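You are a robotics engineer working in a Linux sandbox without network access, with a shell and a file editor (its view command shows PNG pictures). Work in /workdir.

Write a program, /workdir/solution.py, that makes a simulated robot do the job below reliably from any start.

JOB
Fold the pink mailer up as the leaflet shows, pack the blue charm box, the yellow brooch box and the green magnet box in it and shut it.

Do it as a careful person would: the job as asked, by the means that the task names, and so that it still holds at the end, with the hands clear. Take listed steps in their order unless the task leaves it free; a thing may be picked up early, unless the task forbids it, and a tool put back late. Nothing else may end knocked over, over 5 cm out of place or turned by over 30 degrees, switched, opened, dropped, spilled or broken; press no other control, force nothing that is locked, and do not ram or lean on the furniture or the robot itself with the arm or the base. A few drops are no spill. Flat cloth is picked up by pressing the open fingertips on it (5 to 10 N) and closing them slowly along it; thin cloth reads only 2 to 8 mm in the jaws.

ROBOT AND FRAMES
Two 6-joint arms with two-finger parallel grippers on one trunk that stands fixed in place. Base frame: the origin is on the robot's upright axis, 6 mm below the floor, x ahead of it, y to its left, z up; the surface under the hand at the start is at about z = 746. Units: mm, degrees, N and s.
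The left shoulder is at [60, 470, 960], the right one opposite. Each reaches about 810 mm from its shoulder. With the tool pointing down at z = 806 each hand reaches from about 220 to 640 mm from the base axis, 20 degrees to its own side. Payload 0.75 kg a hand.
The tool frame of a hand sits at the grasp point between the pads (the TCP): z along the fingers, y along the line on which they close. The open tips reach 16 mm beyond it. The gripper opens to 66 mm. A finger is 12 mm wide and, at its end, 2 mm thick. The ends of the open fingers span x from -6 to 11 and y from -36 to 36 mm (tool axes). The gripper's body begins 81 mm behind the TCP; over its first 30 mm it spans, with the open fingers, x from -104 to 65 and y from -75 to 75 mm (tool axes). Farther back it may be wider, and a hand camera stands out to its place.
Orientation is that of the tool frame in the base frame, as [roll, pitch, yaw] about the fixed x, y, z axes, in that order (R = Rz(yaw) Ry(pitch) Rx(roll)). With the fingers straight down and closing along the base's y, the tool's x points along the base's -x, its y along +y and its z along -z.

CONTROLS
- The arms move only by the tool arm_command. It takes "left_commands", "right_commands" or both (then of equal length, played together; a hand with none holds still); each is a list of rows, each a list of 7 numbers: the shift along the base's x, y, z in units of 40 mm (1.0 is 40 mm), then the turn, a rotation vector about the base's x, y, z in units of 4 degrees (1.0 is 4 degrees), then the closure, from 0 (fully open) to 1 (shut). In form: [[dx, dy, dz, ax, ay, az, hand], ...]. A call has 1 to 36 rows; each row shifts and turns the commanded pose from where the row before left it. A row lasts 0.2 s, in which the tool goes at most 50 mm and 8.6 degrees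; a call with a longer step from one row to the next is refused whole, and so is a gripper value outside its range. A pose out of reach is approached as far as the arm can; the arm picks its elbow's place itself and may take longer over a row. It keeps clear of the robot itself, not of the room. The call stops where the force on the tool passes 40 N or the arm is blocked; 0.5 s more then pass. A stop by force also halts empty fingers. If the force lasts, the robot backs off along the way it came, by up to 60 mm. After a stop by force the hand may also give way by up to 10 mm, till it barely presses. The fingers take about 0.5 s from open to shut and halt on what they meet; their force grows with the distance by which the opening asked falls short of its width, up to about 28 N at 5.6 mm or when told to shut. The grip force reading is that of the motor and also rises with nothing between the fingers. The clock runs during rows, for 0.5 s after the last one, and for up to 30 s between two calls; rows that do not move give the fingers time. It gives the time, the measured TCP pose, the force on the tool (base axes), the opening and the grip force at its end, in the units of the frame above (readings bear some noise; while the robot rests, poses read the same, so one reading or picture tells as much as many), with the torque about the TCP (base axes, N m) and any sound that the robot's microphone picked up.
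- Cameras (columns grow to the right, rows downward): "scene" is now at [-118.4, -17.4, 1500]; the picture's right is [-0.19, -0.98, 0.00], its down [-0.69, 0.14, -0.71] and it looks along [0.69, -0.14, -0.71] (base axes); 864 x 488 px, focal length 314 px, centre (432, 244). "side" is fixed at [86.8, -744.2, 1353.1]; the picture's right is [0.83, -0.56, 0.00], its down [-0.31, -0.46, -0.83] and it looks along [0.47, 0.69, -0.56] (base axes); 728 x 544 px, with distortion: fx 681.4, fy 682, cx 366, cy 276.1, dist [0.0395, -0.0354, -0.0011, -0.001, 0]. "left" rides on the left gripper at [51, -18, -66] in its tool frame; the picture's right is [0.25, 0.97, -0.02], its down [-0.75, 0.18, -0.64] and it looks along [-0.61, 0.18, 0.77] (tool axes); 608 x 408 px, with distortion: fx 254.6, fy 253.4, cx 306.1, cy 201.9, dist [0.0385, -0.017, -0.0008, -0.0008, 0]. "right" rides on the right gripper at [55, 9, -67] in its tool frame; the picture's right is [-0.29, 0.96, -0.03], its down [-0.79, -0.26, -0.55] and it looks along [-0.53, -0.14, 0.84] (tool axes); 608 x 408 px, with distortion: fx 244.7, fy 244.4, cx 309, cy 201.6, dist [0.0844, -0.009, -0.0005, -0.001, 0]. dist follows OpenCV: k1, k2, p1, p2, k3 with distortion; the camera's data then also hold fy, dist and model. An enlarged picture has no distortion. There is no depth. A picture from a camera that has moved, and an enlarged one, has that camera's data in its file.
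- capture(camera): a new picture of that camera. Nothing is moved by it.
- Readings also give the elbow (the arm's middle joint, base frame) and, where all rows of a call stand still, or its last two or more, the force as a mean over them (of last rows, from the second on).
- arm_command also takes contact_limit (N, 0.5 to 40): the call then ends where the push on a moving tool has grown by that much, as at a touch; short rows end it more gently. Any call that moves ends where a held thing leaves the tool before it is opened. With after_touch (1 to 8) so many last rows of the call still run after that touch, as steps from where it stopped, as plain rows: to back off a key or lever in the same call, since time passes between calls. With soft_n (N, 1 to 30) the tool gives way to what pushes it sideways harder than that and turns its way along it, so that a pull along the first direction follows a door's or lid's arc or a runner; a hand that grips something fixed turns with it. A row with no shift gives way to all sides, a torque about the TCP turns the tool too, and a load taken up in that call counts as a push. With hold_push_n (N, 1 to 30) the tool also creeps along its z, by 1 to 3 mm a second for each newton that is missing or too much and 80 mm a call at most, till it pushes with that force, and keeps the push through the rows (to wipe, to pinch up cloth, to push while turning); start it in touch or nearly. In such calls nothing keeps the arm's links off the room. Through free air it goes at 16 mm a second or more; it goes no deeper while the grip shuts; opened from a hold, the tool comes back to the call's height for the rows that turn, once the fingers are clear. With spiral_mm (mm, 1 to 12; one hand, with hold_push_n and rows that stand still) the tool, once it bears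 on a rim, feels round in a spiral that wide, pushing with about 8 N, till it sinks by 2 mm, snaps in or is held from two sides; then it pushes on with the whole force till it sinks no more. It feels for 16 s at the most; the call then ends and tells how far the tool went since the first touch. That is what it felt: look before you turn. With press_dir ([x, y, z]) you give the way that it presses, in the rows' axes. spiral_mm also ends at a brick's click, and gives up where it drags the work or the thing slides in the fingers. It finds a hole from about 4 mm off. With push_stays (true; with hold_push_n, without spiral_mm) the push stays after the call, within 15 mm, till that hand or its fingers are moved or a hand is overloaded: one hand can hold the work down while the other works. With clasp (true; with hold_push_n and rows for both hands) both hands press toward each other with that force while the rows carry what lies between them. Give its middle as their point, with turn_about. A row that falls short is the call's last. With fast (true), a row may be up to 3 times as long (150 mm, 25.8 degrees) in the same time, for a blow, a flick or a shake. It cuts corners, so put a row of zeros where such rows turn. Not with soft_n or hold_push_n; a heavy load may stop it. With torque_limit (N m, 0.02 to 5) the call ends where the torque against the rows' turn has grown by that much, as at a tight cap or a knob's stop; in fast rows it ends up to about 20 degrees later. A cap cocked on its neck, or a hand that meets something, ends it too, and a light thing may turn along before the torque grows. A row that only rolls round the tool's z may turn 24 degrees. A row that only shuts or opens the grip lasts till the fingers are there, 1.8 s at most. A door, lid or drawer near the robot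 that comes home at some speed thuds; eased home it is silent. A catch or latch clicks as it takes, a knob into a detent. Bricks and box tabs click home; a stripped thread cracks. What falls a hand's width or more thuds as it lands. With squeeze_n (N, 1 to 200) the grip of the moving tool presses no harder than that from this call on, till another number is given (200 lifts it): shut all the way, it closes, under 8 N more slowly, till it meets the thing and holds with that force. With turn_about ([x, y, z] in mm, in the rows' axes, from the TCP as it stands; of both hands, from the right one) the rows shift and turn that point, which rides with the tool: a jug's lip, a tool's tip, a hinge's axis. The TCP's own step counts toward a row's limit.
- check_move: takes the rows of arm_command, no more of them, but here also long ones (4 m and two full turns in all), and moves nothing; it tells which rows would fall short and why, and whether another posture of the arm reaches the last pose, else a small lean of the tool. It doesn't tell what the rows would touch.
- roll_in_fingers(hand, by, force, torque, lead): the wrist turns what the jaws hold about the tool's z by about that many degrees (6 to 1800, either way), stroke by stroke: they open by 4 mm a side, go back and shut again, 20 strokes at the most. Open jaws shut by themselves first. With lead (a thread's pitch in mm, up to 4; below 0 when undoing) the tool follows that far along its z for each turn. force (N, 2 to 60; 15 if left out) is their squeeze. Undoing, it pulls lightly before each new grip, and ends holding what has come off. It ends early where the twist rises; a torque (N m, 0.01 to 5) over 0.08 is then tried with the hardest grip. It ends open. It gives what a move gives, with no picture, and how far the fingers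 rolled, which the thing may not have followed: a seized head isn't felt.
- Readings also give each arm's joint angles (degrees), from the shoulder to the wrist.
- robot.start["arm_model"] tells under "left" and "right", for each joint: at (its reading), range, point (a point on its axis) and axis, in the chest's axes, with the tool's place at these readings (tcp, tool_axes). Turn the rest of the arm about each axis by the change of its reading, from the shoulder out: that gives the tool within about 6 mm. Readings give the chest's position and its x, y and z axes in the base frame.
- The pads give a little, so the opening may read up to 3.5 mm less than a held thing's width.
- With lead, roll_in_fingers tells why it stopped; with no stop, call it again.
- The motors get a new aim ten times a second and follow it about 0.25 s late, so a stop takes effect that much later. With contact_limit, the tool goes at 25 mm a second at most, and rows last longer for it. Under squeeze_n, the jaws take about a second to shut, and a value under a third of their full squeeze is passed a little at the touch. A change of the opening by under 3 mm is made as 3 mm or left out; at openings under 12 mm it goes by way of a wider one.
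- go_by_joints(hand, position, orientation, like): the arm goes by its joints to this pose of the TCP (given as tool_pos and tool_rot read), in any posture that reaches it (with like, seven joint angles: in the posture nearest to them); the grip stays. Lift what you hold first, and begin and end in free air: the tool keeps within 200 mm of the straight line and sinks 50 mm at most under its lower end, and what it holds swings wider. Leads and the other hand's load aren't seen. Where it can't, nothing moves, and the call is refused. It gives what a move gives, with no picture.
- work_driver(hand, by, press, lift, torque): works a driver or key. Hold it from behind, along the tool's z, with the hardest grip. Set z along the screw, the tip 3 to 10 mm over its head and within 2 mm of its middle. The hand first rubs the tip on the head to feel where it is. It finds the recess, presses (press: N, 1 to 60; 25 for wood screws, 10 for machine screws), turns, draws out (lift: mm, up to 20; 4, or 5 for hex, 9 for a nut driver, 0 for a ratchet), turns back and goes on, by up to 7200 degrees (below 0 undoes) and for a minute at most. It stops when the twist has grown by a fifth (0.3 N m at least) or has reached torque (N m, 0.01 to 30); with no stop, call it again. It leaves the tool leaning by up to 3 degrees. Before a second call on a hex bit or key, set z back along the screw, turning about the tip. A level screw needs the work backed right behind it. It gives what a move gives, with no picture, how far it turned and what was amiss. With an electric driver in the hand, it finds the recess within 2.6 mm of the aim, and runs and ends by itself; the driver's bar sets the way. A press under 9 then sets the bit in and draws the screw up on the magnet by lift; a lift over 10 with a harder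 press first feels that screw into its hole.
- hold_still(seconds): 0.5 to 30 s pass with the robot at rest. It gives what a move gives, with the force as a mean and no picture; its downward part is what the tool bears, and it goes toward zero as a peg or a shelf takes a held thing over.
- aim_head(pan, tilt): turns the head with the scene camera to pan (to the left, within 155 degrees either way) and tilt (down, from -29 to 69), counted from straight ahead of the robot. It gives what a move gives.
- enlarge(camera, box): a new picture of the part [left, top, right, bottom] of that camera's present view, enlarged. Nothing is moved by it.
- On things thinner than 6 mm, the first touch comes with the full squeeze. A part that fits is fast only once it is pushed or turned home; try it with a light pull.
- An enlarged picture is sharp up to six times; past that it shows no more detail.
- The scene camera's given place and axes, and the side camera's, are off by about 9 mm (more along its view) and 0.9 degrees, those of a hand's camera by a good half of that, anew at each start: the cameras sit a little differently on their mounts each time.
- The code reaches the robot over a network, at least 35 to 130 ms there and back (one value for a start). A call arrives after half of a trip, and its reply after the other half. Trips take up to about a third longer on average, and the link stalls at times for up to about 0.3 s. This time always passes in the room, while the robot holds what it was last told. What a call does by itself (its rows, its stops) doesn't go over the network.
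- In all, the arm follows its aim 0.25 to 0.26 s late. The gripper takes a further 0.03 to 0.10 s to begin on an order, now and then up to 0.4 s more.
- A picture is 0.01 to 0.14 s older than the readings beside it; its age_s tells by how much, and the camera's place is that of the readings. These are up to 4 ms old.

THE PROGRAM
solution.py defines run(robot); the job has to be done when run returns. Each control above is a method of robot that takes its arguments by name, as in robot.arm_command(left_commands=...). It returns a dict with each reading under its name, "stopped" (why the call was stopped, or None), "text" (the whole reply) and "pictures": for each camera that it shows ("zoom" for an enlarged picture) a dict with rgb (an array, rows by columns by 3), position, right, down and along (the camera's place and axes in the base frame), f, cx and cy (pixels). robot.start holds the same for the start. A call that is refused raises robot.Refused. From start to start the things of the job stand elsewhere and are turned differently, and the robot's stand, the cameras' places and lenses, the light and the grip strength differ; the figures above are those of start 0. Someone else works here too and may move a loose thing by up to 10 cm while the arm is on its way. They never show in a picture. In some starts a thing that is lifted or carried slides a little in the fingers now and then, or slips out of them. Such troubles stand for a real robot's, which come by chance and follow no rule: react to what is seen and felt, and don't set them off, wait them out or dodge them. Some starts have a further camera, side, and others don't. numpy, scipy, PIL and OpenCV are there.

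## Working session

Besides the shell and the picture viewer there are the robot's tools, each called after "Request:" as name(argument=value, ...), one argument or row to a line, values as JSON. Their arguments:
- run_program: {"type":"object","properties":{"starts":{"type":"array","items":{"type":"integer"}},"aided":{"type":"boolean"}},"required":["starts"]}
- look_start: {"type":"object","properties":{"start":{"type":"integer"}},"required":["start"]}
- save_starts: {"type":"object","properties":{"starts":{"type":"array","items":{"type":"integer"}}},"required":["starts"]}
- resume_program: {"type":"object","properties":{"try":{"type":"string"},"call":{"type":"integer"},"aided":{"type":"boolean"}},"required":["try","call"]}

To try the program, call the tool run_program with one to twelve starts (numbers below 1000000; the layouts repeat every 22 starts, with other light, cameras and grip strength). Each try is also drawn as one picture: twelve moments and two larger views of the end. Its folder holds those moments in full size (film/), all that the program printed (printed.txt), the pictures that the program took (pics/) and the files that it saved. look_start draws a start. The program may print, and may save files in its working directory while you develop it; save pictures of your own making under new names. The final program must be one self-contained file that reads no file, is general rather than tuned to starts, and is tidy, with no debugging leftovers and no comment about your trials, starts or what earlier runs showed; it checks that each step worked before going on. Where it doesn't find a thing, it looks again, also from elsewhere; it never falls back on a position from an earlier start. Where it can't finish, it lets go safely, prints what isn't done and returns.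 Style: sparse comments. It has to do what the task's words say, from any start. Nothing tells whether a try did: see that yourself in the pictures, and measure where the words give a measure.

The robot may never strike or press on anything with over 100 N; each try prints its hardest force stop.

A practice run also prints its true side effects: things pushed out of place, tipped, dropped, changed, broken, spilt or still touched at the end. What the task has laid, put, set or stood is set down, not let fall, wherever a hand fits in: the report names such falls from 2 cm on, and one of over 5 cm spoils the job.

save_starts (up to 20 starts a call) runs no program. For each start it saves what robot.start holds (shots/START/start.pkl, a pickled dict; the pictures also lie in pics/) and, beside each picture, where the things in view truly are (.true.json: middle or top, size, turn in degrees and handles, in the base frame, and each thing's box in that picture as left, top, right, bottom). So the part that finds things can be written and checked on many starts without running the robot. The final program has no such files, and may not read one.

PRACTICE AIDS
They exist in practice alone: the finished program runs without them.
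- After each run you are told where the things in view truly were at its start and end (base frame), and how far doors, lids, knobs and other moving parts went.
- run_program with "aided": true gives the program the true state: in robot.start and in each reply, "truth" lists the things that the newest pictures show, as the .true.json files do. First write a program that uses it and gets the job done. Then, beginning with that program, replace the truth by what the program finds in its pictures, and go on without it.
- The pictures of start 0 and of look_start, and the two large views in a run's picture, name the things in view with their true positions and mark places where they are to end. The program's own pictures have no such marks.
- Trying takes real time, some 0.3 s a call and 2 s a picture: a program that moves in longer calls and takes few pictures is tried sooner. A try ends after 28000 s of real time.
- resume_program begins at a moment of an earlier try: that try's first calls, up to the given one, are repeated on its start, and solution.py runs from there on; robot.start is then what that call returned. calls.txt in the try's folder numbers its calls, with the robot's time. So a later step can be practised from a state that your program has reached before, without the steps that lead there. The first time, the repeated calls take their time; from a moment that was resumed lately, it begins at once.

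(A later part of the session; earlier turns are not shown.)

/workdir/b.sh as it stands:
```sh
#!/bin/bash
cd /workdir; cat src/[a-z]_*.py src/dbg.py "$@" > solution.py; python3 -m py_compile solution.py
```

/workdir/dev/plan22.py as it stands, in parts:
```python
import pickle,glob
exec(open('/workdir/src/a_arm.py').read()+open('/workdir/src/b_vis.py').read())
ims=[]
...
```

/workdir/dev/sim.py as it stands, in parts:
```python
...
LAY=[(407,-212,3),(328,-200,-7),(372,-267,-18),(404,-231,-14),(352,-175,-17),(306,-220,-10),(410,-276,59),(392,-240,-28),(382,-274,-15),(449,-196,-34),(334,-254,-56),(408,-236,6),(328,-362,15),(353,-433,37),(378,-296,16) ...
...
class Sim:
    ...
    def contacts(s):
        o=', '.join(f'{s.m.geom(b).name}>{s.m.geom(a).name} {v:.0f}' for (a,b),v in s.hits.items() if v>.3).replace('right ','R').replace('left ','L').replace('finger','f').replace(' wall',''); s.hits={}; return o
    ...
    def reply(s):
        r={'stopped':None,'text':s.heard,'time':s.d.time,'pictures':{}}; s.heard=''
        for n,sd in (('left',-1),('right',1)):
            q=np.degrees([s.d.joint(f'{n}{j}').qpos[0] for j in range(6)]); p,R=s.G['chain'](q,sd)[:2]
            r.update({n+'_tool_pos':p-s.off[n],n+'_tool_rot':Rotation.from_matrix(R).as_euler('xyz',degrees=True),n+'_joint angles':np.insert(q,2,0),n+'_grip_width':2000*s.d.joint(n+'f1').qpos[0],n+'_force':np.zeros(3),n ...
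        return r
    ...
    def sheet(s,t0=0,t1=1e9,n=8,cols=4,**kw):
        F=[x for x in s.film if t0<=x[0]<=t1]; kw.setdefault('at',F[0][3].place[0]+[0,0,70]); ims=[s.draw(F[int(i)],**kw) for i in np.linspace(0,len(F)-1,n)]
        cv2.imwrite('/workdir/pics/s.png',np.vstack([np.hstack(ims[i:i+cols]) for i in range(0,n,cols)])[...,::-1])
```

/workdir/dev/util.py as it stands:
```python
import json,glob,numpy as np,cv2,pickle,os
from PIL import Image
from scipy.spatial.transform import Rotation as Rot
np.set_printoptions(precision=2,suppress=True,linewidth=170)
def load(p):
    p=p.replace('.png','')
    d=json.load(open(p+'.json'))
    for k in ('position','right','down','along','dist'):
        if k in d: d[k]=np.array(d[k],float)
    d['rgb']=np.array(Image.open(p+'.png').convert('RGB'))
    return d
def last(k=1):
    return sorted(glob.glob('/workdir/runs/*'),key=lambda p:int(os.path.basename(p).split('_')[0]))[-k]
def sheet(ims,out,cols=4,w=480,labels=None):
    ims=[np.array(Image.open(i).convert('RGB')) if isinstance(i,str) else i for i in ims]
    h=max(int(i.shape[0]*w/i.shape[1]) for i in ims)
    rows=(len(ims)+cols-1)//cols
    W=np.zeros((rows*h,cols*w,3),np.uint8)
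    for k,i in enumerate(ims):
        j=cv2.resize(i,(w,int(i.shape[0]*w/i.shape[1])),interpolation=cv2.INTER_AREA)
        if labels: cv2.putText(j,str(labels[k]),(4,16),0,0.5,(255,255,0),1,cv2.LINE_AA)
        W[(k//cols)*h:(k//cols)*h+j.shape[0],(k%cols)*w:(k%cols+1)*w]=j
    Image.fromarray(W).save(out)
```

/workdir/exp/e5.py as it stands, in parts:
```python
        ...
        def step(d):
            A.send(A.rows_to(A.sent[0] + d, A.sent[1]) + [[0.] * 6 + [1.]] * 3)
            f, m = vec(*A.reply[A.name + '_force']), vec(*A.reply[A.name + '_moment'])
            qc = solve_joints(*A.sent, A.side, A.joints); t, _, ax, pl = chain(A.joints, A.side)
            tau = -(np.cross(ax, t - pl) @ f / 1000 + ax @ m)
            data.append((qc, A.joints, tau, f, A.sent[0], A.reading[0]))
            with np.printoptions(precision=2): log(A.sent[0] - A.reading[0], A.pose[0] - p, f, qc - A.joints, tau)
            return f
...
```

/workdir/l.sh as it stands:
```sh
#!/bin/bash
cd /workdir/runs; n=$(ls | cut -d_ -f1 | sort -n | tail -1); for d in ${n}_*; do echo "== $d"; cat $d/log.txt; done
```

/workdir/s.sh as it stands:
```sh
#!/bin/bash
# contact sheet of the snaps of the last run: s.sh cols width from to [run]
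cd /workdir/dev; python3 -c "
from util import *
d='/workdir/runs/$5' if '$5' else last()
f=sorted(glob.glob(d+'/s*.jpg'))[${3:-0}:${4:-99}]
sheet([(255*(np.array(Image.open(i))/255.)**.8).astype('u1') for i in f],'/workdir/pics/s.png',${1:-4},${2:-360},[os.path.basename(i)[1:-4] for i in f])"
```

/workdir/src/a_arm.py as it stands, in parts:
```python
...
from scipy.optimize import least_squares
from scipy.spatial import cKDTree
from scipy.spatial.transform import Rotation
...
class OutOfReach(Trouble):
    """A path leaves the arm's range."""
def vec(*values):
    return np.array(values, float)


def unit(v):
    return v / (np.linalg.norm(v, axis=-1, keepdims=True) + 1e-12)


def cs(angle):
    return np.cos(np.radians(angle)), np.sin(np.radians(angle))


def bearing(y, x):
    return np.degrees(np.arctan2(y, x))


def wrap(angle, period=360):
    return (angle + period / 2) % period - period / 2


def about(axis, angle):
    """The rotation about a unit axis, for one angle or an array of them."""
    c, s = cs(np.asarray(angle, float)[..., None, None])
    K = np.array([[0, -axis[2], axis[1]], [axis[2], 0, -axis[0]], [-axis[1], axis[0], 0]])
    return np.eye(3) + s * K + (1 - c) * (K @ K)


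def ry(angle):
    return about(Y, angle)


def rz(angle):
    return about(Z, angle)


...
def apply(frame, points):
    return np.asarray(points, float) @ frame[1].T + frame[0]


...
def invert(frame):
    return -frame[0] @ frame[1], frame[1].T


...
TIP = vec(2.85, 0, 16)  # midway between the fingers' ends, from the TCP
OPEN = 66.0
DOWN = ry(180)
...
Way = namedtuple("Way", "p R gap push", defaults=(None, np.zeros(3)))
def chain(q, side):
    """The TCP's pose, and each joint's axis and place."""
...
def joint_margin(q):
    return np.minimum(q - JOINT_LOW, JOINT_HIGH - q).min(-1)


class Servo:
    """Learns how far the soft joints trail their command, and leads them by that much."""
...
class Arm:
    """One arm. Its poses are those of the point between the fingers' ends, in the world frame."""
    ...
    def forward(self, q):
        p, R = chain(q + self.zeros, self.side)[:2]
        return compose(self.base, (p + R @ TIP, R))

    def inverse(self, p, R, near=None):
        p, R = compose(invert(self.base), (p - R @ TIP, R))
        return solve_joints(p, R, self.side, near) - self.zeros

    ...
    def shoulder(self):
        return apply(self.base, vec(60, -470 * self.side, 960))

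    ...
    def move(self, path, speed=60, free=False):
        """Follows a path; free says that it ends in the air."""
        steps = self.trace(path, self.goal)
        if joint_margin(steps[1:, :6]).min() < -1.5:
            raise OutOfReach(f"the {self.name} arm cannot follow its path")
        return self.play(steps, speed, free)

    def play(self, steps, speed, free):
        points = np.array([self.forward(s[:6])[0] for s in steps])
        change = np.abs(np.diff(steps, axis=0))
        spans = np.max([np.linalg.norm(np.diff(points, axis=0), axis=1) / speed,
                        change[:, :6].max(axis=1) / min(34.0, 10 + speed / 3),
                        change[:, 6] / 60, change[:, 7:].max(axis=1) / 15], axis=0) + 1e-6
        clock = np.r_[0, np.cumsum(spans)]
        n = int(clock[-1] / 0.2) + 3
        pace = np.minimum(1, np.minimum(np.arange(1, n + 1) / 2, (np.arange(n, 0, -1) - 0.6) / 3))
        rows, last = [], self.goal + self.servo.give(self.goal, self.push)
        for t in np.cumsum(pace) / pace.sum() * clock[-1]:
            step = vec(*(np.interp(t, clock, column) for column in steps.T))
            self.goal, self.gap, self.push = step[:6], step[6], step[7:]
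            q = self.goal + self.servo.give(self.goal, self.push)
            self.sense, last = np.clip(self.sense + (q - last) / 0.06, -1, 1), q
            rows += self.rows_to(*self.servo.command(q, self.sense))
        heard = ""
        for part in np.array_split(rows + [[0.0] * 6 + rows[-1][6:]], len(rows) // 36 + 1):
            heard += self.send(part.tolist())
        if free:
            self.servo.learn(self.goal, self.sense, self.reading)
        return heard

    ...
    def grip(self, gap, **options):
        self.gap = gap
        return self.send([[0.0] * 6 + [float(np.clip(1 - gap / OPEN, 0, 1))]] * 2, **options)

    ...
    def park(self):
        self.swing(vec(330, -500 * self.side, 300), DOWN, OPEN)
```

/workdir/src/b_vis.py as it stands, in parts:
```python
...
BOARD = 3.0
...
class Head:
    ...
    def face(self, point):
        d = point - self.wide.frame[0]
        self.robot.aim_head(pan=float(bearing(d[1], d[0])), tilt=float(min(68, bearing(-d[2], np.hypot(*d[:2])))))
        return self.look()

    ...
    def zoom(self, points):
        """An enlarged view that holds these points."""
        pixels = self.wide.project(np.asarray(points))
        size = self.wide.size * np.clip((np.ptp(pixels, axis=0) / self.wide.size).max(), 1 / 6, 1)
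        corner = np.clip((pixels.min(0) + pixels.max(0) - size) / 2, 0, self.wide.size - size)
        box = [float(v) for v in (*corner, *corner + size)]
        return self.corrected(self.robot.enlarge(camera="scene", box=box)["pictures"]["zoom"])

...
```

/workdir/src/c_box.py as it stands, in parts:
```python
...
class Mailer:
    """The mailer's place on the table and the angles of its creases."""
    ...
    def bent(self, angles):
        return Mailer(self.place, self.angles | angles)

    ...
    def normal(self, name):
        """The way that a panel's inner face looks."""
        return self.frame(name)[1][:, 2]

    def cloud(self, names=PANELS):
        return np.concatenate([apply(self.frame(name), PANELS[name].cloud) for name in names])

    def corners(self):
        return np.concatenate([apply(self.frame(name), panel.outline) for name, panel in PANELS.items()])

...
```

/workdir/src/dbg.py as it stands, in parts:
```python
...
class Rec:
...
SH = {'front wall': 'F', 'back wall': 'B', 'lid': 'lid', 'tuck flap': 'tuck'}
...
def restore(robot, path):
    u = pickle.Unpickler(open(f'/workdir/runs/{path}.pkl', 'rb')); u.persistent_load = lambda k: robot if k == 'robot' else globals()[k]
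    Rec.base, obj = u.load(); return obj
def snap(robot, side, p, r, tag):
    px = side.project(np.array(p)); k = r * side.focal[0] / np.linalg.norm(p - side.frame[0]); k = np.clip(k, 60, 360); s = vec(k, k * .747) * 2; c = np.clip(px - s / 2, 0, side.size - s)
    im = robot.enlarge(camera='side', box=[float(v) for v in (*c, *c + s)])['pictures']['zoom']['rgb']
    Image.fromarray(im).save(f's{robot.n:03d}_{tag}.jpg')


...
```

```bash
cd /workdir && python3 - <<'EOF'
s=open('src/a_arm.py').read()
s=s.replace("""            self.goal, self.gap, self.push = step[:6], step[6], step[7:]
""","""            self.goal, self.push = step[:6], step[7:]
            gap = 0 if step[6] < 4 else OPEN if step[6] > OPEN - 3.2 else step[6]
            if abs(gap - self.gap) > 3.1:
                self.gap = gap
""")
open('src/a_arm.py','w').write(s)
EOF
cat > src/d_plan.py <<'EOF'
# ---------------------------------------------------------------- planning

DECK_FRONT, DECK_TOP = 176, 105
# One moment of a motion: the poses to choose from, and the mailer's shape then.
Key = namedtuple("Key", "p R gap mailer push cost", defaults=(np.zeros(3), 0.0))
ATTITUDES = np.concatenate([
    rz(heading) @ ry(tilt) @ rz(np.arange(0, 360, 30 if tilt else 10)) @ DOWN for tilt in range(0, 101, 7)
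    for heading in np.linspace(0, 360, 1 + int(36 * cs(tilt)[1]), endpoint=False)])


def fan(axis, step=6):
    """All hand orientations that close along this axis."""
    z = unit(np.cross(axis, vec(0.3, 0.5, 0.8)))
    z = unit(axis * axis[2] - Z + 1e-6 * z)
    R = about(axis, np.arange(0, 360, step)) @ np.column_stack([np.cross(axis, z), axis, z])
    return np.concatenate([R, R @ rz(180)])


def hand_balls(gap, side):
    """The hand as balls: centre, radius and the clearance wished for."""
    balls = []
    for back in (7, 13, 20, 28, 37, 47, 59, 73):
        r, y = 0.75 + 0.167 * back, gap / 2 + 1.25 + 0.27 * min(back, 66)
        for x in np.linspace(r - 5.2 - 0.367 * min(back, 68), 5.2 + 0.23 * back - r, 3):
            balls += [(x, s * y, -back, r, back / 7 - 3) for s in (1, -1)]
    balls += [(-3.5, y, -102, 18, 10) for y in range(-60, 61, 20)]
    balls += [(-16, 0, -124, 28, 12), (-60, 0, -133, 26, 12), (-96, 0, -133, 27, 12), (50, 14 * side, -96, 15, 10),
              (0, 0, -170, 36, 15), (0, 0, -212, 38, 15)]
    return np.array(balls)


def arm_balls(arm, q, gap):
    balls = hand_balls(gap, arm.side)
    p, R, _, places = chain(q + arm.zeros, arm.side)
    hand = p[..., None, :] + (balls[:, :3] + TIP) @ np.swapaxes(R, -1, -2)
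    t = vec(0.17, 0.34, 0.5)[:, None]
    forearm = places[..., 3:4, :] * (1 - t) + places[..., 2:3, :] * t
    return (apply(arm.base, np.concatenate([hand, forearm], -2)),
            np.r_[balls[:, 3], 32, 32, 32], np.r_[balls[:, 4], 15, 15, 15])


def awkwardness(q):
    return 0.1 * np.clip(12 - joint_margin(q), 0, None) ** 2 + 0.05 * np.clip(25 - q[..., 4], 0, None) ** 2


class Bench:
    """Both arms and what they have to keep clear of."""

    def __init__(self, robot):
        self.robot = robot
        self.left, self.right = Arm(robot, "left"), Arm(robot, "right")
        self.clutter = np.zeros((0, 3))
        self.mailer = None

    def surroundings(self, arm, mailer):
        other = self.left if arm is self.right else self.right
        centres, radii, _ = arm_balls(other, other.goal, other.gap)
        rays = unit(np.random.default_rng(0).normal(size=(40, 3)))
        skin = (centres[:, None] + (radii[:, None, None] + 6) * rays).reshape(-1, 3)
        return cKDTree(np.concatenate([skin, self.clutter] + ([mailer.cloud()] if mailer else [])))

    def crowding(self, arm, q, gap, tree, least=-9):
        """By how much each ball comes too near to anything."""
        centres, radii, wished = arm_balls(arm, q, gap)
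        x, y, z = np.moveaxis(centres, -1, 0)
        room = np.min([tree.query(centres, eps=0.05, distance_upper_bound=55)[0] - BOARD / 2, z + 2,
                       np.maximum(x - DECK_FRONT - arm.base[0][0], z - DECK_TOP),
                       np.hypot(x - arm.shoulder[0], y - arm.shoulder[1]) - 100], axis=0)
        return np.clip(np.maximum(wished, least) + radii - room, 0, None)

    def rate(self, arm, key):
        p = np.broadcast_to(key.p, key.R.shape[:2])
        q = arm.inverse(p, key.R)
        cost = np.where(joint_margin(q) > 0, awkwardness(q) + key.cost, np.inf)
        usable = np.flatnonzero(cost < 500)
        short = self.crowding(arm, q[usable], key.gap, self.surroundings(arm, key.mailer)) ** 2
        cost[usable] += short.max(-1, initial=0) + 0.1 * short.sum(-1)
        return p, q, cost

    def plan(self, arm, keys, rigid=False):
        """The best pose for each key. With rigid, the same choice is made for all of them."""
        rated = [self.rate(arm, key) for key in keys]
        if rigid:
            total = sum(cost for _, _, cost in rated)
            picks = [total.argmin()] * len(keys)
        else:
            shortlists = [np.argsort(cost)[:700] for _, _, cost in rated]
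            total, links = rated[0][2][shortlists[0]], []
            for i in range(1, len(keys)):
                (_, q0, _), (_, q, cost) = rated[i - 1:i + 1]
                ways = cdist(q[shortlists[i]], q0[shortlists[i - 1]], "sqeuclidean") / 200 + total
                links.append(ways.argmin(1))
                total = ways.min(1) + cost[shortlists[i]]
            picks = [total.argmin()]
            for link in links[::-1]:
                picks.insert(0, link[picks[0]])
            picks = [shortlist[i] for shortlist, i in zip(shortlists, picks)]
        costs = [cost[i] for (_, _, cost), i in zip(rated, picks)]
        log_plan(arm, keys, picks, costs)
        if max(costs) > 600:
            raise OutOfReach(f"the {arm.name} hand has no clear way")
        return [Way(p[i], key.R[i], key.gap, key.push) for key, (p, _, _), i in zip(keys, rated, picks)]

    def travel(self, arm, way):
        """Goes by the joints through free air, round whatever is in the way."""
        start, goal = arm.goal, arm.inverse(way.p, way.R)
        gap = arm.gap if way.gap is None else way.gap
        tree, rng = self.surroundings(arm, self.mailer), np.random.default_rng(0)

        def line(a, b):
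            return np.linspace(a, b, int((np.abs(b - a) / [1.2, 1.2, 1.2, 3, 3, 5]).max()) + 2)

        def price(a, b):
            q = line(a, b)
            short = self.crowding(arm, q, max(gap, arm.gap), tree, 14).max(-1)
            return len(q) + (short ** 2).sum() + awkwardness(q).sum() / 10

        nodes = [start, goal]
        if price(start, goal) > len(line(start, goal)) + 40:
            for t in np.resize([0, 1, 0.5, 0, 1, 0.25, 0.75], 120):
                p, R = arm.forward(start + (goal - start) * t)
                q = arm.inverse(p + rng.uniform([-70, -70, 20], [30, 70, 170]) - R[:, 2] * rng.uniform(0, 50), R)
                if len(nodes) < 22 and joint_margin(q) > 2 and price(q, q) < 5:
                    nodes.append(q)
        prices = [[price(a, b) + 5 if j < i else 0 for j, b in enumerate(nodes)] for i, a in enumerate(nodes)]
        before = dijkstra(np.array(prices), directed=False, indices=1, return_predecessors=True)[1]
        steps, i = [], 0
        while i != 1:
            steps.append(line(nodes[i], nodes[before[i]]))
            i = before[i]
        steps = np.concatenate(steps)
        log_travel(self, arm, steps, gap, tree)
        extra = np.linspace(np.r_[arm.gap, arm.push], vec(gap, 0, 0, 0), len(steps))
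        arm.play(np.c_[steps, extra], 180, True)


EOF
sed -i 's/^from scipy.spatial import cKDTree/from scipy.sparse.csgraph import dijkstra\nfrom scipy.spatial import cKDTree\nfrom scipy.spatial.distance import cdist/' src/a_arm.py
cat >> src/dbg.py <<'EOF'
VERB = 1
def log_plan(arm, keys, picks, costs):
    if VERB or max(costs) > 150: log('   plan', arm.name[0], ' '.join(f"{np.degrees(np.arccos(-k.R[i][2, 2])):.0f}@{bearing(-k.R[i][1, 2], -k.R[i][0, 2]):.0f}" + (f":{c:.0f}" if c > 25 else '') for k, i, c in zip(keys, picks, costs)))
def log_travel(b, arm, steps, gap, tree):
    w = b.crowding(arm, steps, gap, tree, 14).max()
    if w > 9: log('   travel short', w)
def show(m):
    return f"({m.place[0][0]:.0f},{m.place[0][1]:.0f}{',z%.0f' % m.place[0][2] if m.place[0][2] > 1 else ''}) y{m.heading:.0f} " + ' '.join(f"{b}={m[a]:.0f}" for a, b in SH.items() if abs(m[a]) > 1.5)
EOF
cat > src/f_fold.py <<'EOF'
# ---------------------------------------------------------------- handling card

def tilt_of(R):
    return np.degrees(np.arccos(np.clip(-R[..., 2, 2], -1, 1)))


def poke(mailer, name, u, v, off=0.0, force=0.0):
    """A key with the shut fingers' ends on a panel's outer face."""
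    n = mailer.normal(name)
    reach = np.abs(n @ ATTITUDES) @ vec(5.2, 2, 0)
    p = mailer.at(name, u, v, -BOARD / 2 - off) - reach[:, None] * n
    p[:, 2] = np.maximum(p[:, 2], np.abs(ATTITUDES[:, 2]) @ vec(5.2, 2, 0))
    return Key(p, ATTITUDES, 0, mailer, force * n, 3 * (1 - ATTITUDES[..., 2] @ n))


def hover(mailer, p, gap=0):
    return Key(p, ATTITUDES, gap, mailer)


def shifted(key, by, **changes):
    return key._replace(p=key.p + by, push=np.zeros(3), **changes)


def backed(key, distance, **changes):
    return shifted(key, -distance * key.R[..., 2], **changes)


def sprung(angle):
    """Where a crease comes to rest after a fold this far."""
    return 0.6 * angle - 9


class Folder(Bench):
    def hold(self, s):
        """The left hand pins the flat side strip s to the table."""
        m, arm = self.mailer, self.left
        turns, spots = range(-36, 37, 6), (180, 190, 200, 208)
        R = np.concatenate([fan(rz(t) @ m.place[1] @ X) for v in spots for t in turns])
        v, t = np.repeat([(v, t) for v in spots for t in turns], len(R) // len(spots) // len(turns), axis=0).T
        cost = (v - 180) / 4 + np.abs(t) / 10 + 1e3 * (v + 33 * cs(np.abs(t))[1] > 216) + np.abs(tilt_of(R) - 45) / 5
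        key = Key(apply(m.place, np.c_[0 * v, s * v, BOARD + 5.2 * np.abs(R[:, 2, 0])]), R, OPEN, m, -16 * Z, cost)
        ways = self.plan(arm, [shifted(key, 45 * Z), shifted(key, 10 * Z), shifted(key, 0 * Z), key], True)
        self.travel(arm, ways[0])
        arm.move(ways[1:2], 50, True)
        arm.move(ways[2:], 25)

    def prise(self, name, edge, angle):
        """Pinches a flat panel between its edge and a fingertip beyond its crease, and rocks it up."""
        m, arm, panel = self.mailer, self.right, PANELS[name]
        out, axis = m.place[1] @ panel.out, m.place[1] @ panel.axis
        edge = m.at(name, *edge, -BOARD / 2) * [1, 1, 0]
        R = fan(out)
        cost = tilt_of(R) ** 2 / 10

        def outside(distance, height, tilt, force=0):
            T = about(axis, tilt)
            return Key(edge + out * distance + height * Z - T @ out * 33.5, T @ R, OPEN, m, -force * Z, cost)

        def rocked(a, force=12, gap=59):
            T = about(axis, a)
            return Key(edge - 66.5 * out + BOARD * Z + T @ out * 33, T @ R, gap, m, -force * Z, cost)

        ways = self.plan(arm, [outside(3.5, 45, -7), outside(3.5, 16, -7), outside(3.5, 8, -7), outside(3.5, 0, -7, 1),
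                               outside(-2, 0, -7, 1), outside(-2, 0, -2.6, 1), outside(-2, 0, -2.6, 12)]
                         + [shifted(rocked(a), -2 * out)._replace(push=-12 * Z) for a in np.linspace(0, angle, 5)]
                         + [rocked(angle, 0, OPEN), backed(rocked(angle, 0, OPEN), 40)], True)
        self.travel(arm, ways[0])
        arm.move(ways[1:2], 50, True)
        arm.move(ways[2:3], 25, True)
        arm.move(ways[3:7], 12)
        arm.grip(59, squeeze_n=10)
        arm.move(ways[7:-2], 60)
        self.peek("prised")
        arm.grip(OPEN, squeeze_n=200)
        arm.move(ways[-2:], 40)

    def stroke(self, keys, speed=50):
        arm = self.right
        ways = self.plan(arm, keys)
        self.travel(arm, ways[0])
        arm.move(ways[1:2], 50, True)
        return arm.move(ways[2:], speed)

    def fold_back_wall(self):
        m = self.mailer
        b0 = m["back wall"]

        def state(b, lid=0, wing=0):
            return m.bent({"back wall": b, "lid": lid, "right lid wing": wing})

        start = poke(m, "right lid wing", 190, -150, 14)
        keys = [shifted(start, 50 * Z), start, poke(m, "right lid wing", 190, -128, 14)]
        for b, u, v, off, wing in ((20, 182, -115, 10, 15), (32, 168, -92, 4, 20), (46, 145, -70, 0, 10), (62, 122, -65, 0, 0)):
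            if b > b0 + 5:
                keys.append(poke(state(b, 8, wing), "right lid wing" if v < -82 else "lid", u, v, off))
        keys += [poke(state(b), "back wall", 113, -62) for b in (80, 100, 120, 138, 155, 168)]
        keys.append(poke(state(177), "back wall", 113, -62, 0, 6))
        keys += [poke(state(b), "back wall", 113, -62) for b in (160, 140, 120, 100, 84)]
        keys += [shifted(keys[-1], m.place[1] @ vec(15, -15, 0)), shifted(keys[-1], m.place[1] @ vec(20, -110, 30))]
        self.stroke(keys)


EOF
cat > dev/loc.py <<'EOF'
import glob,sys,time,pickle
sys.path.insert(0,'/workdir/dev')
for _f in sorted(glob.glob('/workdir/src/[a-z]_*.py'))+['/workdir/src/dbg.py']: exec(compile(open(_f).read(),_f,'exec'))
from sim import Sim,LAY
def log(*a): print(*[round(float(v),1) if isinstance(v,(float,np.floating)) else v for v in a])
Servo.command=lambda s,q,sense: chain(q,s.side)[:2]
Servo.learn=lambda *a: None
Top=globals().get('Job',Folder)
class Loc(Top):
    quiet=False
    def __init__(s,place,angles={},**kw):
        inv={v:k for k,v in SH.items()}
        Bench.__init__(s,Sim(globals(),place,{inv.get(k,k):v for k,v in angles.items()},**kw)); s.robot.every=.4; s.mailer=s.robot.state()
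    def peek(s,tag):
        if not s.quiet: log(f'{s.robot.d.time:.0f}s',tag,show(s.robot.state()),'|',s.robot.contacts())
    def observe(s,tag='',*a,**k):
        s.peek(tag); s.mailer=s.robot.state(); return s.mailer
EOF
cat > /tmp/t.py <<'EOF'
exec(open('/workdir/dev/loc.py').read())
j=Loc(LAY[0]); t=time.time()
j.hold(1); j.observe('held')
j.prise('back wall',(117,-99),34); j.observe('p1'); t0=j.robot.d.time
j.fold_back_wall(); j.observe('B')
print(time.time()-t); j.robot.sheet(t0+4,n=12,az=250,span=520)
EOF
python3 /tmp/t.py
```

```text
   plan l 42@93 42@93 42@93 42@93
   travel short 25.2
9s held (407,-212) y3  | Lf1>Linner 10, Lf-1>Linner 10
   plan r 7@3 7@3 7@3 7@3 7@3 3@3 3@3 0@173 9@-177 17@-177 26@-177 34@-177 34@-177 34@-177
   travel short 25.2
26s prised (403,-212) y2 B=5 lid=-3 | Lf1>Linner 10, Lf-1>Linner 11, Rf-1>table 4, Rf-1>Rback ear 13, Rf1>Router 14
30s p1 (403,-212) y2 B=5 lid=-3 | Lf1>Linner 10, Lf-1>Linner 11, Rf1>Router 13
   plan r 49@141 42@144 42@144 49@141 56@144 63@142 63@142 63@142 70@148 21@55 28@21 28@21 28@21 28@21 28@21 28@21 35@-17 42@-29 42@-29 42@-29 42@-29
51s B (405,-211) y2 B=5 lid=-3 | Lf1>Linner 11, Lf-1>Linner 11, Rf1>Rlid wing 6
15.276220083236694
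```

```bash
cd /workdir && python3 - <<'EOF'
s=open('src/d_plan.py').read()
s=s.replace("np.hypot(x - arm.shoulder[0], y - arm.shoulder[1]) - 100]","np.maximum(np.hypot(x - arm.shoulder[0], y - arm.shoulder[1]) - 90, z - 250)]")
open('src/d_plan.py','w').write(s)
s=open('dev/loc.py').read()
s+='''    def tl(s,t0=0,t1=1e9,k=1):
        for f in [f for f in s.robot.film if t0<=f[0]<=t1][::k]: print(f'     {f[0]:.1f}',show(f[3]))
'''
open('dev/loc.py','w').write(s)
EOF
cat > /tmp/t.py <<'EOF'
exec(open('/workdir/dev/loc.py').read())
VERB=0
for n,e in (('back wall',(117,-99)),('front wall',(-119.5,-35)),('right inner wall',(0,-224.3)),('right lid wing',(186,-136.2))):
  j=Loc(LAY[0]); t=time.time()
  j.hold(1); j.observe('held')
  j.prise(n,e,34); j.observe('p1'); t0=j.robot.d.time
  if n=='back wall': j.tl(t0-7,t0-3)
EOF
python3 /tmp/t.py
```

```text
9s held (407,-212) y3  | Lf1>Linner 10, Lf-1>Linner 10
25s prised (403,-212) y2 B=5 lid=-3 | Lf1>Linner 10, Lf-1>Linner 11, Rf-1>table 4, Rf-1>Rback ear 13, Rf1>Router 14
29s p1 (403,-212) y2 B=5 lid=-3 | Lf1>Linner 10, Lf-1>Linner 11, Rf1>Router 13
     22.4 (405,-212) y2 B=25 lid=-3 Rbe=6
     22.8 (405,-212) y2 B=28 lid=-3 Rbe=6
     23.2 (404,-212) y2 B=30 lid=-3 Rbe=6
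     23.6 (404,-212) y2 B=31 lid=-3 Rbe=6
     24.0 (404,-212) y2 B=32 lid=-3 Rbe=6
     24.4 (403,-212) y2 B=33 lid=-3 Rbe=6
     24.8 (403,-212) y2 B=6 lid=-3
     25.2 (403,-212) y2 B=5 lid=-3
     25.6 (403,-212) y2 B=6 lid=-3
     26.0 (403,-212) y2 B=5 lid=-3
9s held (407,-212) y3  | Lf1>Linner 10, Lf-1>Linner 10
24s prised (408,-212) y3 F=37 | Lf1>Linner 10, Lf-1>Linner 11, Rf1>table 8, Rf-1>bottom 14, Rf1>front 15, Rf-1>front 10
28s p1 (408,-212) y3 F=13 | Rf-1>bottom 14, Rf-1>front 5, Lf1>Linner 10, Lf-1>Linner 11
9s held (407,-212) y3  | Lf1>Linner 10, Lf-1>Linner 10
22s prised (407,-211) y3 Ri=36 | Lf1>Linner 10, Lf-1>Linner 11, Rf-1>table 7, Rf-1>Rinner 12, Rf1>Rwall top 13, Rf1>Rinner 1
26s p1 (407,-211) y3 Ri=13 | Lf1>Linner 10, Lf-1>Linner 11, Rf1>Rwall top 14
9s held (407,-212) y3  | Lf1>Linner 10, Lf-1>Linner 10
22s prised (407,-212) y3 Rw=10 | Lf1>Linner 11, Lf-1>Linner 11, Rf-1>table 5, Rf1>lid 14, Rf-1>Rlid wing 14
26s p1 (407,-212) y3 Rw=10 | Rf1>lid 13, Lf1>Linner 10, Lf-1>Linner 10
```

```bash
cd /workdir && python3 - <<'EOF'
s=open('src/f_fold.py').read()
s=s.replace('''def poke(mailer, name, u, v, off=0.0, force=0.0):
    """A key with the shut fingers' ends on a panel's outer face."""''','''def poke(mailer, name, u, v, off=0.0, force=0.0, along=None):
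    """A key with the shut fingers' ends on a panel's outer face; they point about along, or at the face."""''')
s=s.replace("    return Key(p, ATTITUDES, 0, mailer, force * n, 3 * (1 - ATTITUDES[..., 2] @ n))",
"""    z = ATTITUDES[..., 2]
    cost = 3 * (1 - z @ n) + 1e3 * (z @ n < 0) if along is None else 150 * (1 - z @ along) ** 2
    return Key(p, ATTITUDES, 0, mailer, force * n, cost)""")
a=s.index('        start = poke(m, "right lid wing"'); b=s.index('        keys += [poke(state(b), "back wall", 113, -62) for b in (80')
s=s[:a]+'''        inward = m.place[1] @ Y
        keys = [poke(m, "right lid wing", 190, v, 14, along=inward) for v in (-150, -150, -128)]
        keys[0] = shifted(keys[0], 50 * Z)
        for b, u, v, off, wing in ((20, 182, -115, 10, 15), (32, 168, -92, 4, 20), (46, 145, -70, 0, 10), (62, 122, -65, 0, 0)):
            if b > b0 + 5:
                keys.append(poke(state(b, 8, wing), "right lid wing" if v < -82 else "lid", u, v, off, along=inward))
'''+s[b:]
open('src/f_fold.py','w').write(s)
EOF
cat > /tmp/t.py <<'EOF'
exec(open('/workdir/dev/loc.py').read())
j=Loc(LAY[0]); t=time.time()
j.hold(1); j.observe('held')
j.prise('back wall',(117,-99),34); j.observe('p1'); t0=j.robot.d.time
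j.fold_back_wall(); j.observe('B'); j.tl(t0+6,k=3)
print(time.time()-t); j.robot.sheet(t0+7,n=12,az=215,span=520)
EOF
python3 /tmp/t.py
```

```text
   plan l 42@93 42@93 42@93 42@93
9s held (407,-212) y3  | Lf1>Linner 10, Lf-1>Linner 10
   plan r 7@3 7@3 7@3 7@3 7@3 3@3 3@3 0@173 9@-177 17@-177 26@-177 34@-177 34@-177 34@-177
25s prised (403,-212) y2 B=5 lid=-3 | Lf1>Linner 10, Lf-1>Linner 11, Rf-1>table 4, Rf-1>Rback ear 13, Rf1>Router 14
29s p1 (403,-212) y2 B=5 lid=-3 | Lf1>Linner 10, Lf-1>Linner 11, Rf1>Router 13
   plan r 63@-98 56@-96 56@-96 77@-100 91@-90:27 84@-100 77@-90 63@-44 56@-36 49@-26 42@-14 42@-14 42@-14 42@-14 42@-14 42@-14 49@-26 56@-36 63@-44 56@-48 56@-48
50s B (404,-211) y2 B=5 lid=-3 Rw=20 | Lf1>Linner 11, Lf-1>Linner 11, Rf1>Rlid wing 4, Rf-1>Rlid wing 3, Rf1>bottom 3, Rf-1>bottom 4
     35.2 (404,-212) y2 B=5 lid=-3
     36.4 (404,-212) y2 B=5 lid=-3
     37.6 (405,-211) y2 B=11 lid=-2 Rw=-5
     38.8 (404,-211) y2 B=5 lid=-3 Rw=20
     40.0 (404,-211) y2 B=5 lid=-3 Rw=20
     41.2 (404,-211) y2 B=5 lid=-3 Rw=20
     42.4 (404,-211) y2 B=5 lid=-3 Rw=20
     43.6 (404,-211) y2 B=5 lid=-3 Rw=20
     44.8 (404,-211) y2 B=5 lid=-3 Rw=20
     46.0 (404,-211) y2 B=5 lid=-3 Rw=20
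     47.2 (404,-211) y2 B=5 lid=-3 Rw=20
     48.4 (404,-211) y2 B=5 lid=-3 Rw=20
     49.6 (404,-211) y2 B=5 lid=-3 Rw=20
13.633131265640259
```

View /workdir/pics/s.png

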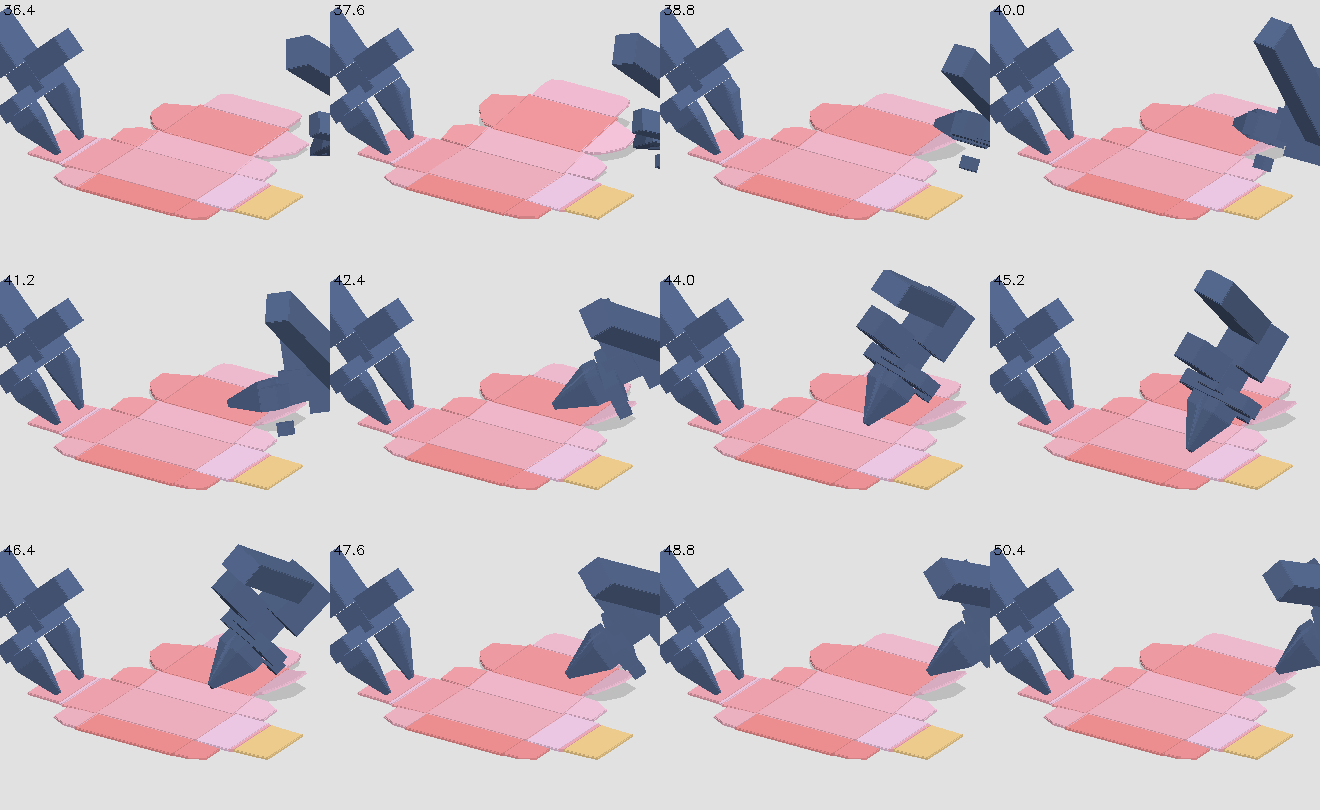

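```bash
cd /workdir && cat > /tmp/t.py <<'EOF'
exec(open('/workdir/dev/loc.py').read())
j=Loc(LAY[0]); t=time.time(); VERB=0
j.hold(1); j.observe('held')
j.prise('back wall',(117,-99),34); j.observe('p1')
j.prise('back wall',(117,-99),52); j.observe('p1'); t0=j.robot.d.time; VERB=1
j.fold_back_wall(); j.observe('B'); j.tl(t0+8,k=2)
print(time.time()-t); j.robot.sheet(t0+7,n=12,az=215,span=520)
EOF
python3 /tmp/t.py
```

```text
9s held (407,-212) y3  | Lf1>Linner 10, Lf-1>Linner 10
25s prised (403,-212) y2 B=5 lid=-3 | Lf1>Linner 10, Lf-1>Linner 11, Rf-1>table 4, Rf-1>Rback ear 13, Rf1>Router 14
29s p1 (403,-212) y2 B=5 lid=-3 | Lf1>Linner 10, Lf-1>Linner 11, Rf1>Router 13
46s prised (399,-212) y1 B=21 lid=-2 | Lf1>Linner 10, Lf-1>Linner 12, Rf-1>Rlid wing 0, Rf-1>table 5, Rf-1>Rback ear 12, Rf1>Router 14
50s p1 (400,-212) y1 B=19 lid=-3 | Lf1>Linner 10, Lf-1>Linner 11, Rf1>Router 14
   plan r 70@-95 63@-98 63@-98 91@-90 84@-100 77@-90 77@-60 70@-53 63@-44 56@-36 49@-26 42@-14 42@-14 42@-14 42@-14 42@-14 56@-36 63@-44 56@-48 56@-48
72s B (371,-208) y-7 B=74 Rbe=9 Rw=10 | Lf1>Linner 12, Lf-1>Linner 14, Rf1>Rlid wing 5, Rf1>Rback ear 6, Rcam>Rinner 1, Rcam>Rwall top 1, Rf1>back 11, Rf-1>back 3, Rmount>tuck flap 1
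     58.4 (400,-211) y1 B=19 lid=-3
     59.2 (400,-211) y1 B=19 lid=-3
     60.0 (401,-211) y1 B=19 lid=-3
     60.8 (401,-211,z5) y1 B=25 Lfe=3 Lo=3 Ro=-2 Rw=7
     61.6 (401,-210,z14) y1 B=29 Lfe=5 Lo=6 Ro=-2 Rw=9
     62.4 (401,-210,z13) y1 B=41 Lfe=8 Lbe=3 Lo=8 Rbe=25 Ro=-5 Rw=24
     63.2 (396,-209,z12) y0 B=52 lid=-3 Lfe=7 Lo=8 Rbe=16 Ro=-2 Rw=8
     64.0 (391,-209,z11) y-1 B=66 lid=-2 Lfe=6 Lo=7 Rbe=9 Ro=-2 Rw=10
     64.8 (380,-209,z2) y-4 B=93 Lfe=2 Lo=2 Rbe=9 Ro=-2 Rw=10
     65.6 (377,-209) y-5 B=123 lid=2 Rbe=8 Rw=10
     66.4 (377,-209) y-5 B=137 lid=2 Rbe=3 Rw=10
     67.2 (374,-209) y-6 B=113 lid=2 Rbe=9 Rw=10
     68.0 (370,-209) y-7 B=82 lid=5 Rbe=9 Rw=10
     68.8 (371,-209) y-7 B=74 Rbe=9 Rw=10
     69.6 (371,-209) y-7 B=74 Rbe=9 Rw=10
     70.4 (371,-209) y-7 B=74 Rbe=9 Rw=10
     71.2 (371,-209) y-7 B=74 Rbe=9 Rw=10
     72.0 (371,-208) y-7 B=74 Rbe=9 Rw=10
17.303529739379883
```

```bash
cd /workdir && cat > exp/h.py <<'EOF'
Top = globals().get('Job', Folder)
class Aided(Top):
    def true_state(s):
        T = s.robot.T; m = T['pink mailer']
        yaw = m['yaw'] + 90
        for n, a in (('front wall', -90), ('back wall', 90), ('left outer wall', 0), ('right outer wall', 180)):
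            if n in T and T[n]['n'] >= s.robot.n - 2 and abs(wrap(bearing(T[n]['axis'][1], T[n]['axis'][0]) + a - yaw)) > 90: yaw += 180
        return Mailer((vec(*m['centre'][:2], 0) - s.M0, rz(yaw)), {n: T[n]['now'] for n in SH if n in T})
    def peek(s, tag, pic=True):
        if pic: snap(s.robot, s.side, s.mailer.place[0] + 70 * Z, 200, tag.replace(' ', '_'))
        log(f'{s.robot.t:.0f}s', tag, show(s.true_state()), 't', s.robot.T['pink mailer']['tilt'], 'w', s.right.width, '?', *[b for a, b in SH.items() if s.robot.T.get(a, {'n': -9})['n'] < s.robot.n - 1])
    def observe(s, tag='', *a, **k):
        c = s.mailer.place[0]; v = s.head.zoom(np.r_[s.mailer.corners(), c + 150 * np.array([X, -X, Y, -Y, Z * 1.6 + X * .6])])
        s.peek(tag); s.mailer = s.true_state()
        pickle.dump(dict(rgb=np.uint8(v.rgb), frame=v.frame, focal=v.focal, centre=v.centre, place=s.mailer.place, angles=s.mailer.angles,
                         balls=[arm_balls(a, a.joints, a.width)[:2] for a in (s.left, s.right)]), open(f'v{s.robot.n:03d}.pkl', 'wb'))
        return s.mailer
    def save(s, name): save(s.robot, name, s)
def begin(robot, path='009_start0/cal'):
    robot = Rec(robot); o = restore(robot, path)
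    if isinstance(o, tuple):
        j = Aided.__new__(Aided); j.robot = robot; j.left, j.right, j.head, M, j.side = o; j.clutter = np.zeros((0, 3)); j.M0 = vec(407, -212, 0) - M[0]; j.mailer = Mailer(M)
        return j
    for n, a in o.mailer.angles.items(): robot.T.setdefault(n, dict(now=a, n=-9))
    return o
EOF
cat > exp/e.py <<'EOF'
def run(robot):
    j = begin(robot)
    j.right.park()
    j.hold(1); j.observe('held')
    j.prise('back wall',(117,-99),30); j.observe('p1'); j.save('p1')
    j.prise('back wall',(117,-99),50); j.observe('p2'); j.save('p2')
    j.fold_back_wall(); j.observe('B'); j.save('B')
EOF
./b.sh exp/h.py exp/e.py
```

```text
(no output)
```

Request:
resume_program(
  try="009_start0",
  call=46,
  aided=true,
)

```text
start 0: the program ran to its end; ended at 204 s after 34 calls; force stops 0; side effects: mailer left inner is still touched; picture: runs/024_start0/film.png
truly, at the start (base frame, mm): pink mailer middle [407.0, -212.0, 747.0], turned -87.0 degrees; blue charm box middle [514.0, 93.0, 759.0], turned -51.0 degrees; pink mailer inside top [411.0, -212.0, 749.0], turned -87.0 degrees; yellow brooch box middle [340.0, 71.0, 759.0], turned -22.0 degrees; green magnet box middle [420.0, 90.0, 759.0], turned 131.0 degrees; white order tray middle [423.0, 79.0, 752.0], turned -85.0 degrees; pink mailer left inner wall middle [397.0, -18.0, 747.0], turned to 0.0 degrees (shut 90.0, open 0.0); pink mailer left wall top middle [398.0, -52.0, 747.0], turned to 0.0 degrees (shut 90.0, open 0.0); pink mailer left outer wall middle [400.0, -87.0, 747.0], turned to -0.0 degrees (shut 90.0, open 0.0); pink mailer left front ear middle [314.0, -102.0, 747.0], turned to -0.0 degrees (shut 90.0, open 0.0); pink mailer front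 wall middle [320.0, -217.0, 747.0], turned to 0.0 degrees (shut 90.0, open 0.0); pink mailer left back ear middle [487.0, -92.0, 747.0], turned to 0.0 degrees (shut 90.0, open 0.0); apple doll arm middle [542.0, 261.0, 767.0], turned -87.0 degrees; pink mailer right front ear middle [327.0, -332.0, 747.0], turned to -0.0 degrees (shut 90.0, open 0.0); pink mailer right outer wall middle [414.0, -337.0, 747.0], turned to -0.0 degrees (shut 90.0, open 0.0); pink mailer back wall middle [495.0, -207.0, 747.0], turned to -0.0 degrees (shut 90.0, open 0.0)
truly, at the end (base frame, mm): pink mailer middle [405.0, -213.0, 747.0], turned -87.0 degrees; blue charm box middle [514.0, 93.0, 759.0], turned -51.0 degrees; pink mailer inside top [409.0, -212.0, 749.0], turned -87.0 degrees; yellow brooch box middle [340.0, 71.0, 759.0], turned -22.0 degrees; green magnet box middle [420.0, 90.0, 759.0], turned 131.0 degrees; pink mailer left inner wall middle [397.0, -19.0, 747.0], turned to 0.3 degrees (shut 90.0, open 0.0); pink mailer left wall top middle [398.0, -53.0, 747.0], turned to -0.3 degrees (shut 90.0, open 0.0); pink mailer left outer wall middle [400.0, -88.0, 747.0], turned to -0.0 degrees (shut 90.0, open 0.0); white order tray middle [423.0, 79.0, 752.0], turned -85.0 degrees; pink mailer left back ear middle [487.0, -94.0, 749.0], turned to -0.0 degrees (shut 90.0, open 0.0); pink mailer left front ear middle [314.0, -102.0, 747.0], turned to 0.0 degrees (shut 90.0, open 0.0); pink mailer right back ear middle [497.0, -324.0, 750.0], turned to 1.3 degrees (shut 90.0, open 0.0); pink mailer right inner wall middle [414.0, -407.0, 747.0], turned to 0.0 degrees (shut 90.0, open 0.0); pink mailer right wall top middle [412.0, -372.0, 747.0], turned to 0.1 degrees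 (shut 90.0, open 0.0); pink mailer right lid wing middle [584.0, -310.0, 755.0], turned to 0.6 degrees (shut 90.0, open 0.0); pink mailer right outer wall middle [411.0, -337.0, 747.0], turned to -0.0 degrees (shut 90.0, open 0.0)
truly, parts that move: pink mailer left inner wall turns from 90 (shut) to 0 (open) degrees: 0 at the start, 0 to 0.3 on the way, 0.3 at the end; pink mailer left wall top turns from 90 (shut) to 0 (open) degrees: 0 at the start, -0.3 to 0 on the way, -0.3 at the end; pink mailer left outer wall turns from 90 (shut) to 0 (open) degrees: -0 at the start, -0 to -0 on the way, -0 at the end; pink mailer left front ear turns from 90 (shut) to 0 (open) degrees: -0 at the start, -0 to -0 on the way, 0 at the end; pink mailer front wall turns from 90 (shut) to 0 (open) degrees: 0 at the start, 0 to 0 on the way, 0 at the end; pink mailer left back ear turns from 90 (shut) to 0 (open) degrees: 0 at the start, 0 to 0 on the way, -0 at the end; pink mailer right front ear turns from 90 (shut) to 0 (open) degrees: -0 at the start, -0 to -0 on the way, -0 at the end; pink mailer right outer wall turns from 90 (shut) to 0 (open) degrees: -0 at the start, -0 to -0 on the way, -0 at the end
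```

```bash
cd /workdir && ./l.sh; ./s.sh 3 440
```

```text
== 024_start0
   plan l 42@93 42@93 42@93 42@93
119s held (406,-215) y3  t 0 w 65.9 ? tuck Rfe Rbe Rt Ri Rw
   plan r 7@3 7@3 7@3 7@3 7@3 3@3 3@3 0@93 8@-177 15@-177 23@-177 30@-177 30@-177 30@-177
141s prised (404,-215) y3  t 0 w 58.8 ? F lid tuck Lw Rfe Ri
145s p1 (404,-215) y3  t 0 w 65.7 ? F lid tuck Lw Rfe Rw
CHECKPOINT p1 024_start0 call 63 t 145.2 real 47
   plan r 7@3 7@3 7@3 7@3 7@3 3@3 3@3 0@93 13@-177 25@-177 38@-177 50@-177 50@-177 50@-177
168s prised (403,-216) y2 B=2 t 0 w 56.7 ? F lid tuck Lw Rfe Ri
173s p2 (403,-216) y2 B=2 t 0 w 65.7 ? F lid tuck Lw Rfe Rw
CHECKPOINT p2 024_start0 call 74 t 172.8 real 84
   plan r 63@-98 56@-96 56@-96 77@-100 91@-90:27 77@-90 77@-90 63@-44 56@-36 49@-26 42@-14 42@-14 42@-14 42@-14 42@-14 42@-14 49@-26 56@-36 63@-44 56@-48 56@-48
204s B (403,-216) y3 B=4 t 0 w 0.0 ? F B lid tuck Lw Rfe
CHECKPOINT B 024_start0 call 80 t 204.0 real 125
```

```bash
cd /workdir && cat > exp/e.py <<'EOF'
def run(robot):
    j = begin(robot, '024_start0/p1'); r = j.robot; R = j.right
    mv = R.move; e = j.mailer.at('back wall', 117, -99, 0)
    def rep(tag):
        snap(r, j.side, e + vec(-20, 0, 15), 55, tag)
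        p, Q = R.pose; y = Q[:, 1] * np.sign(Q[0, 1]) * (R.width / 2 + .5); I = invert(j.true_state().place)
        log(tag, apply(I, p + y), apply(I, p - y), R.width, R.reply['right_finger_force'], R.reply['right_force'], show(j.true_state()))
    def move(path, speed=60, free=False):
        if len(path) == 4:
            mv(path[:1], speed); rep('down'); mv(path[1:2], speed); rep('slid'); mv(path[2:], speed); rep('pressed')
        elif len(path) == 5:
            rep('grip'); mv(path[:2], speed); rep('a1'); mv(path[2:3], speed); rep('a2')
        else: mv(path, speed, free)
    R.move = move
    j.prise('back wall',(117,-99),30)
EOF
./b.sh exp/h.py exp/e.py
```

```text
(no output)
```

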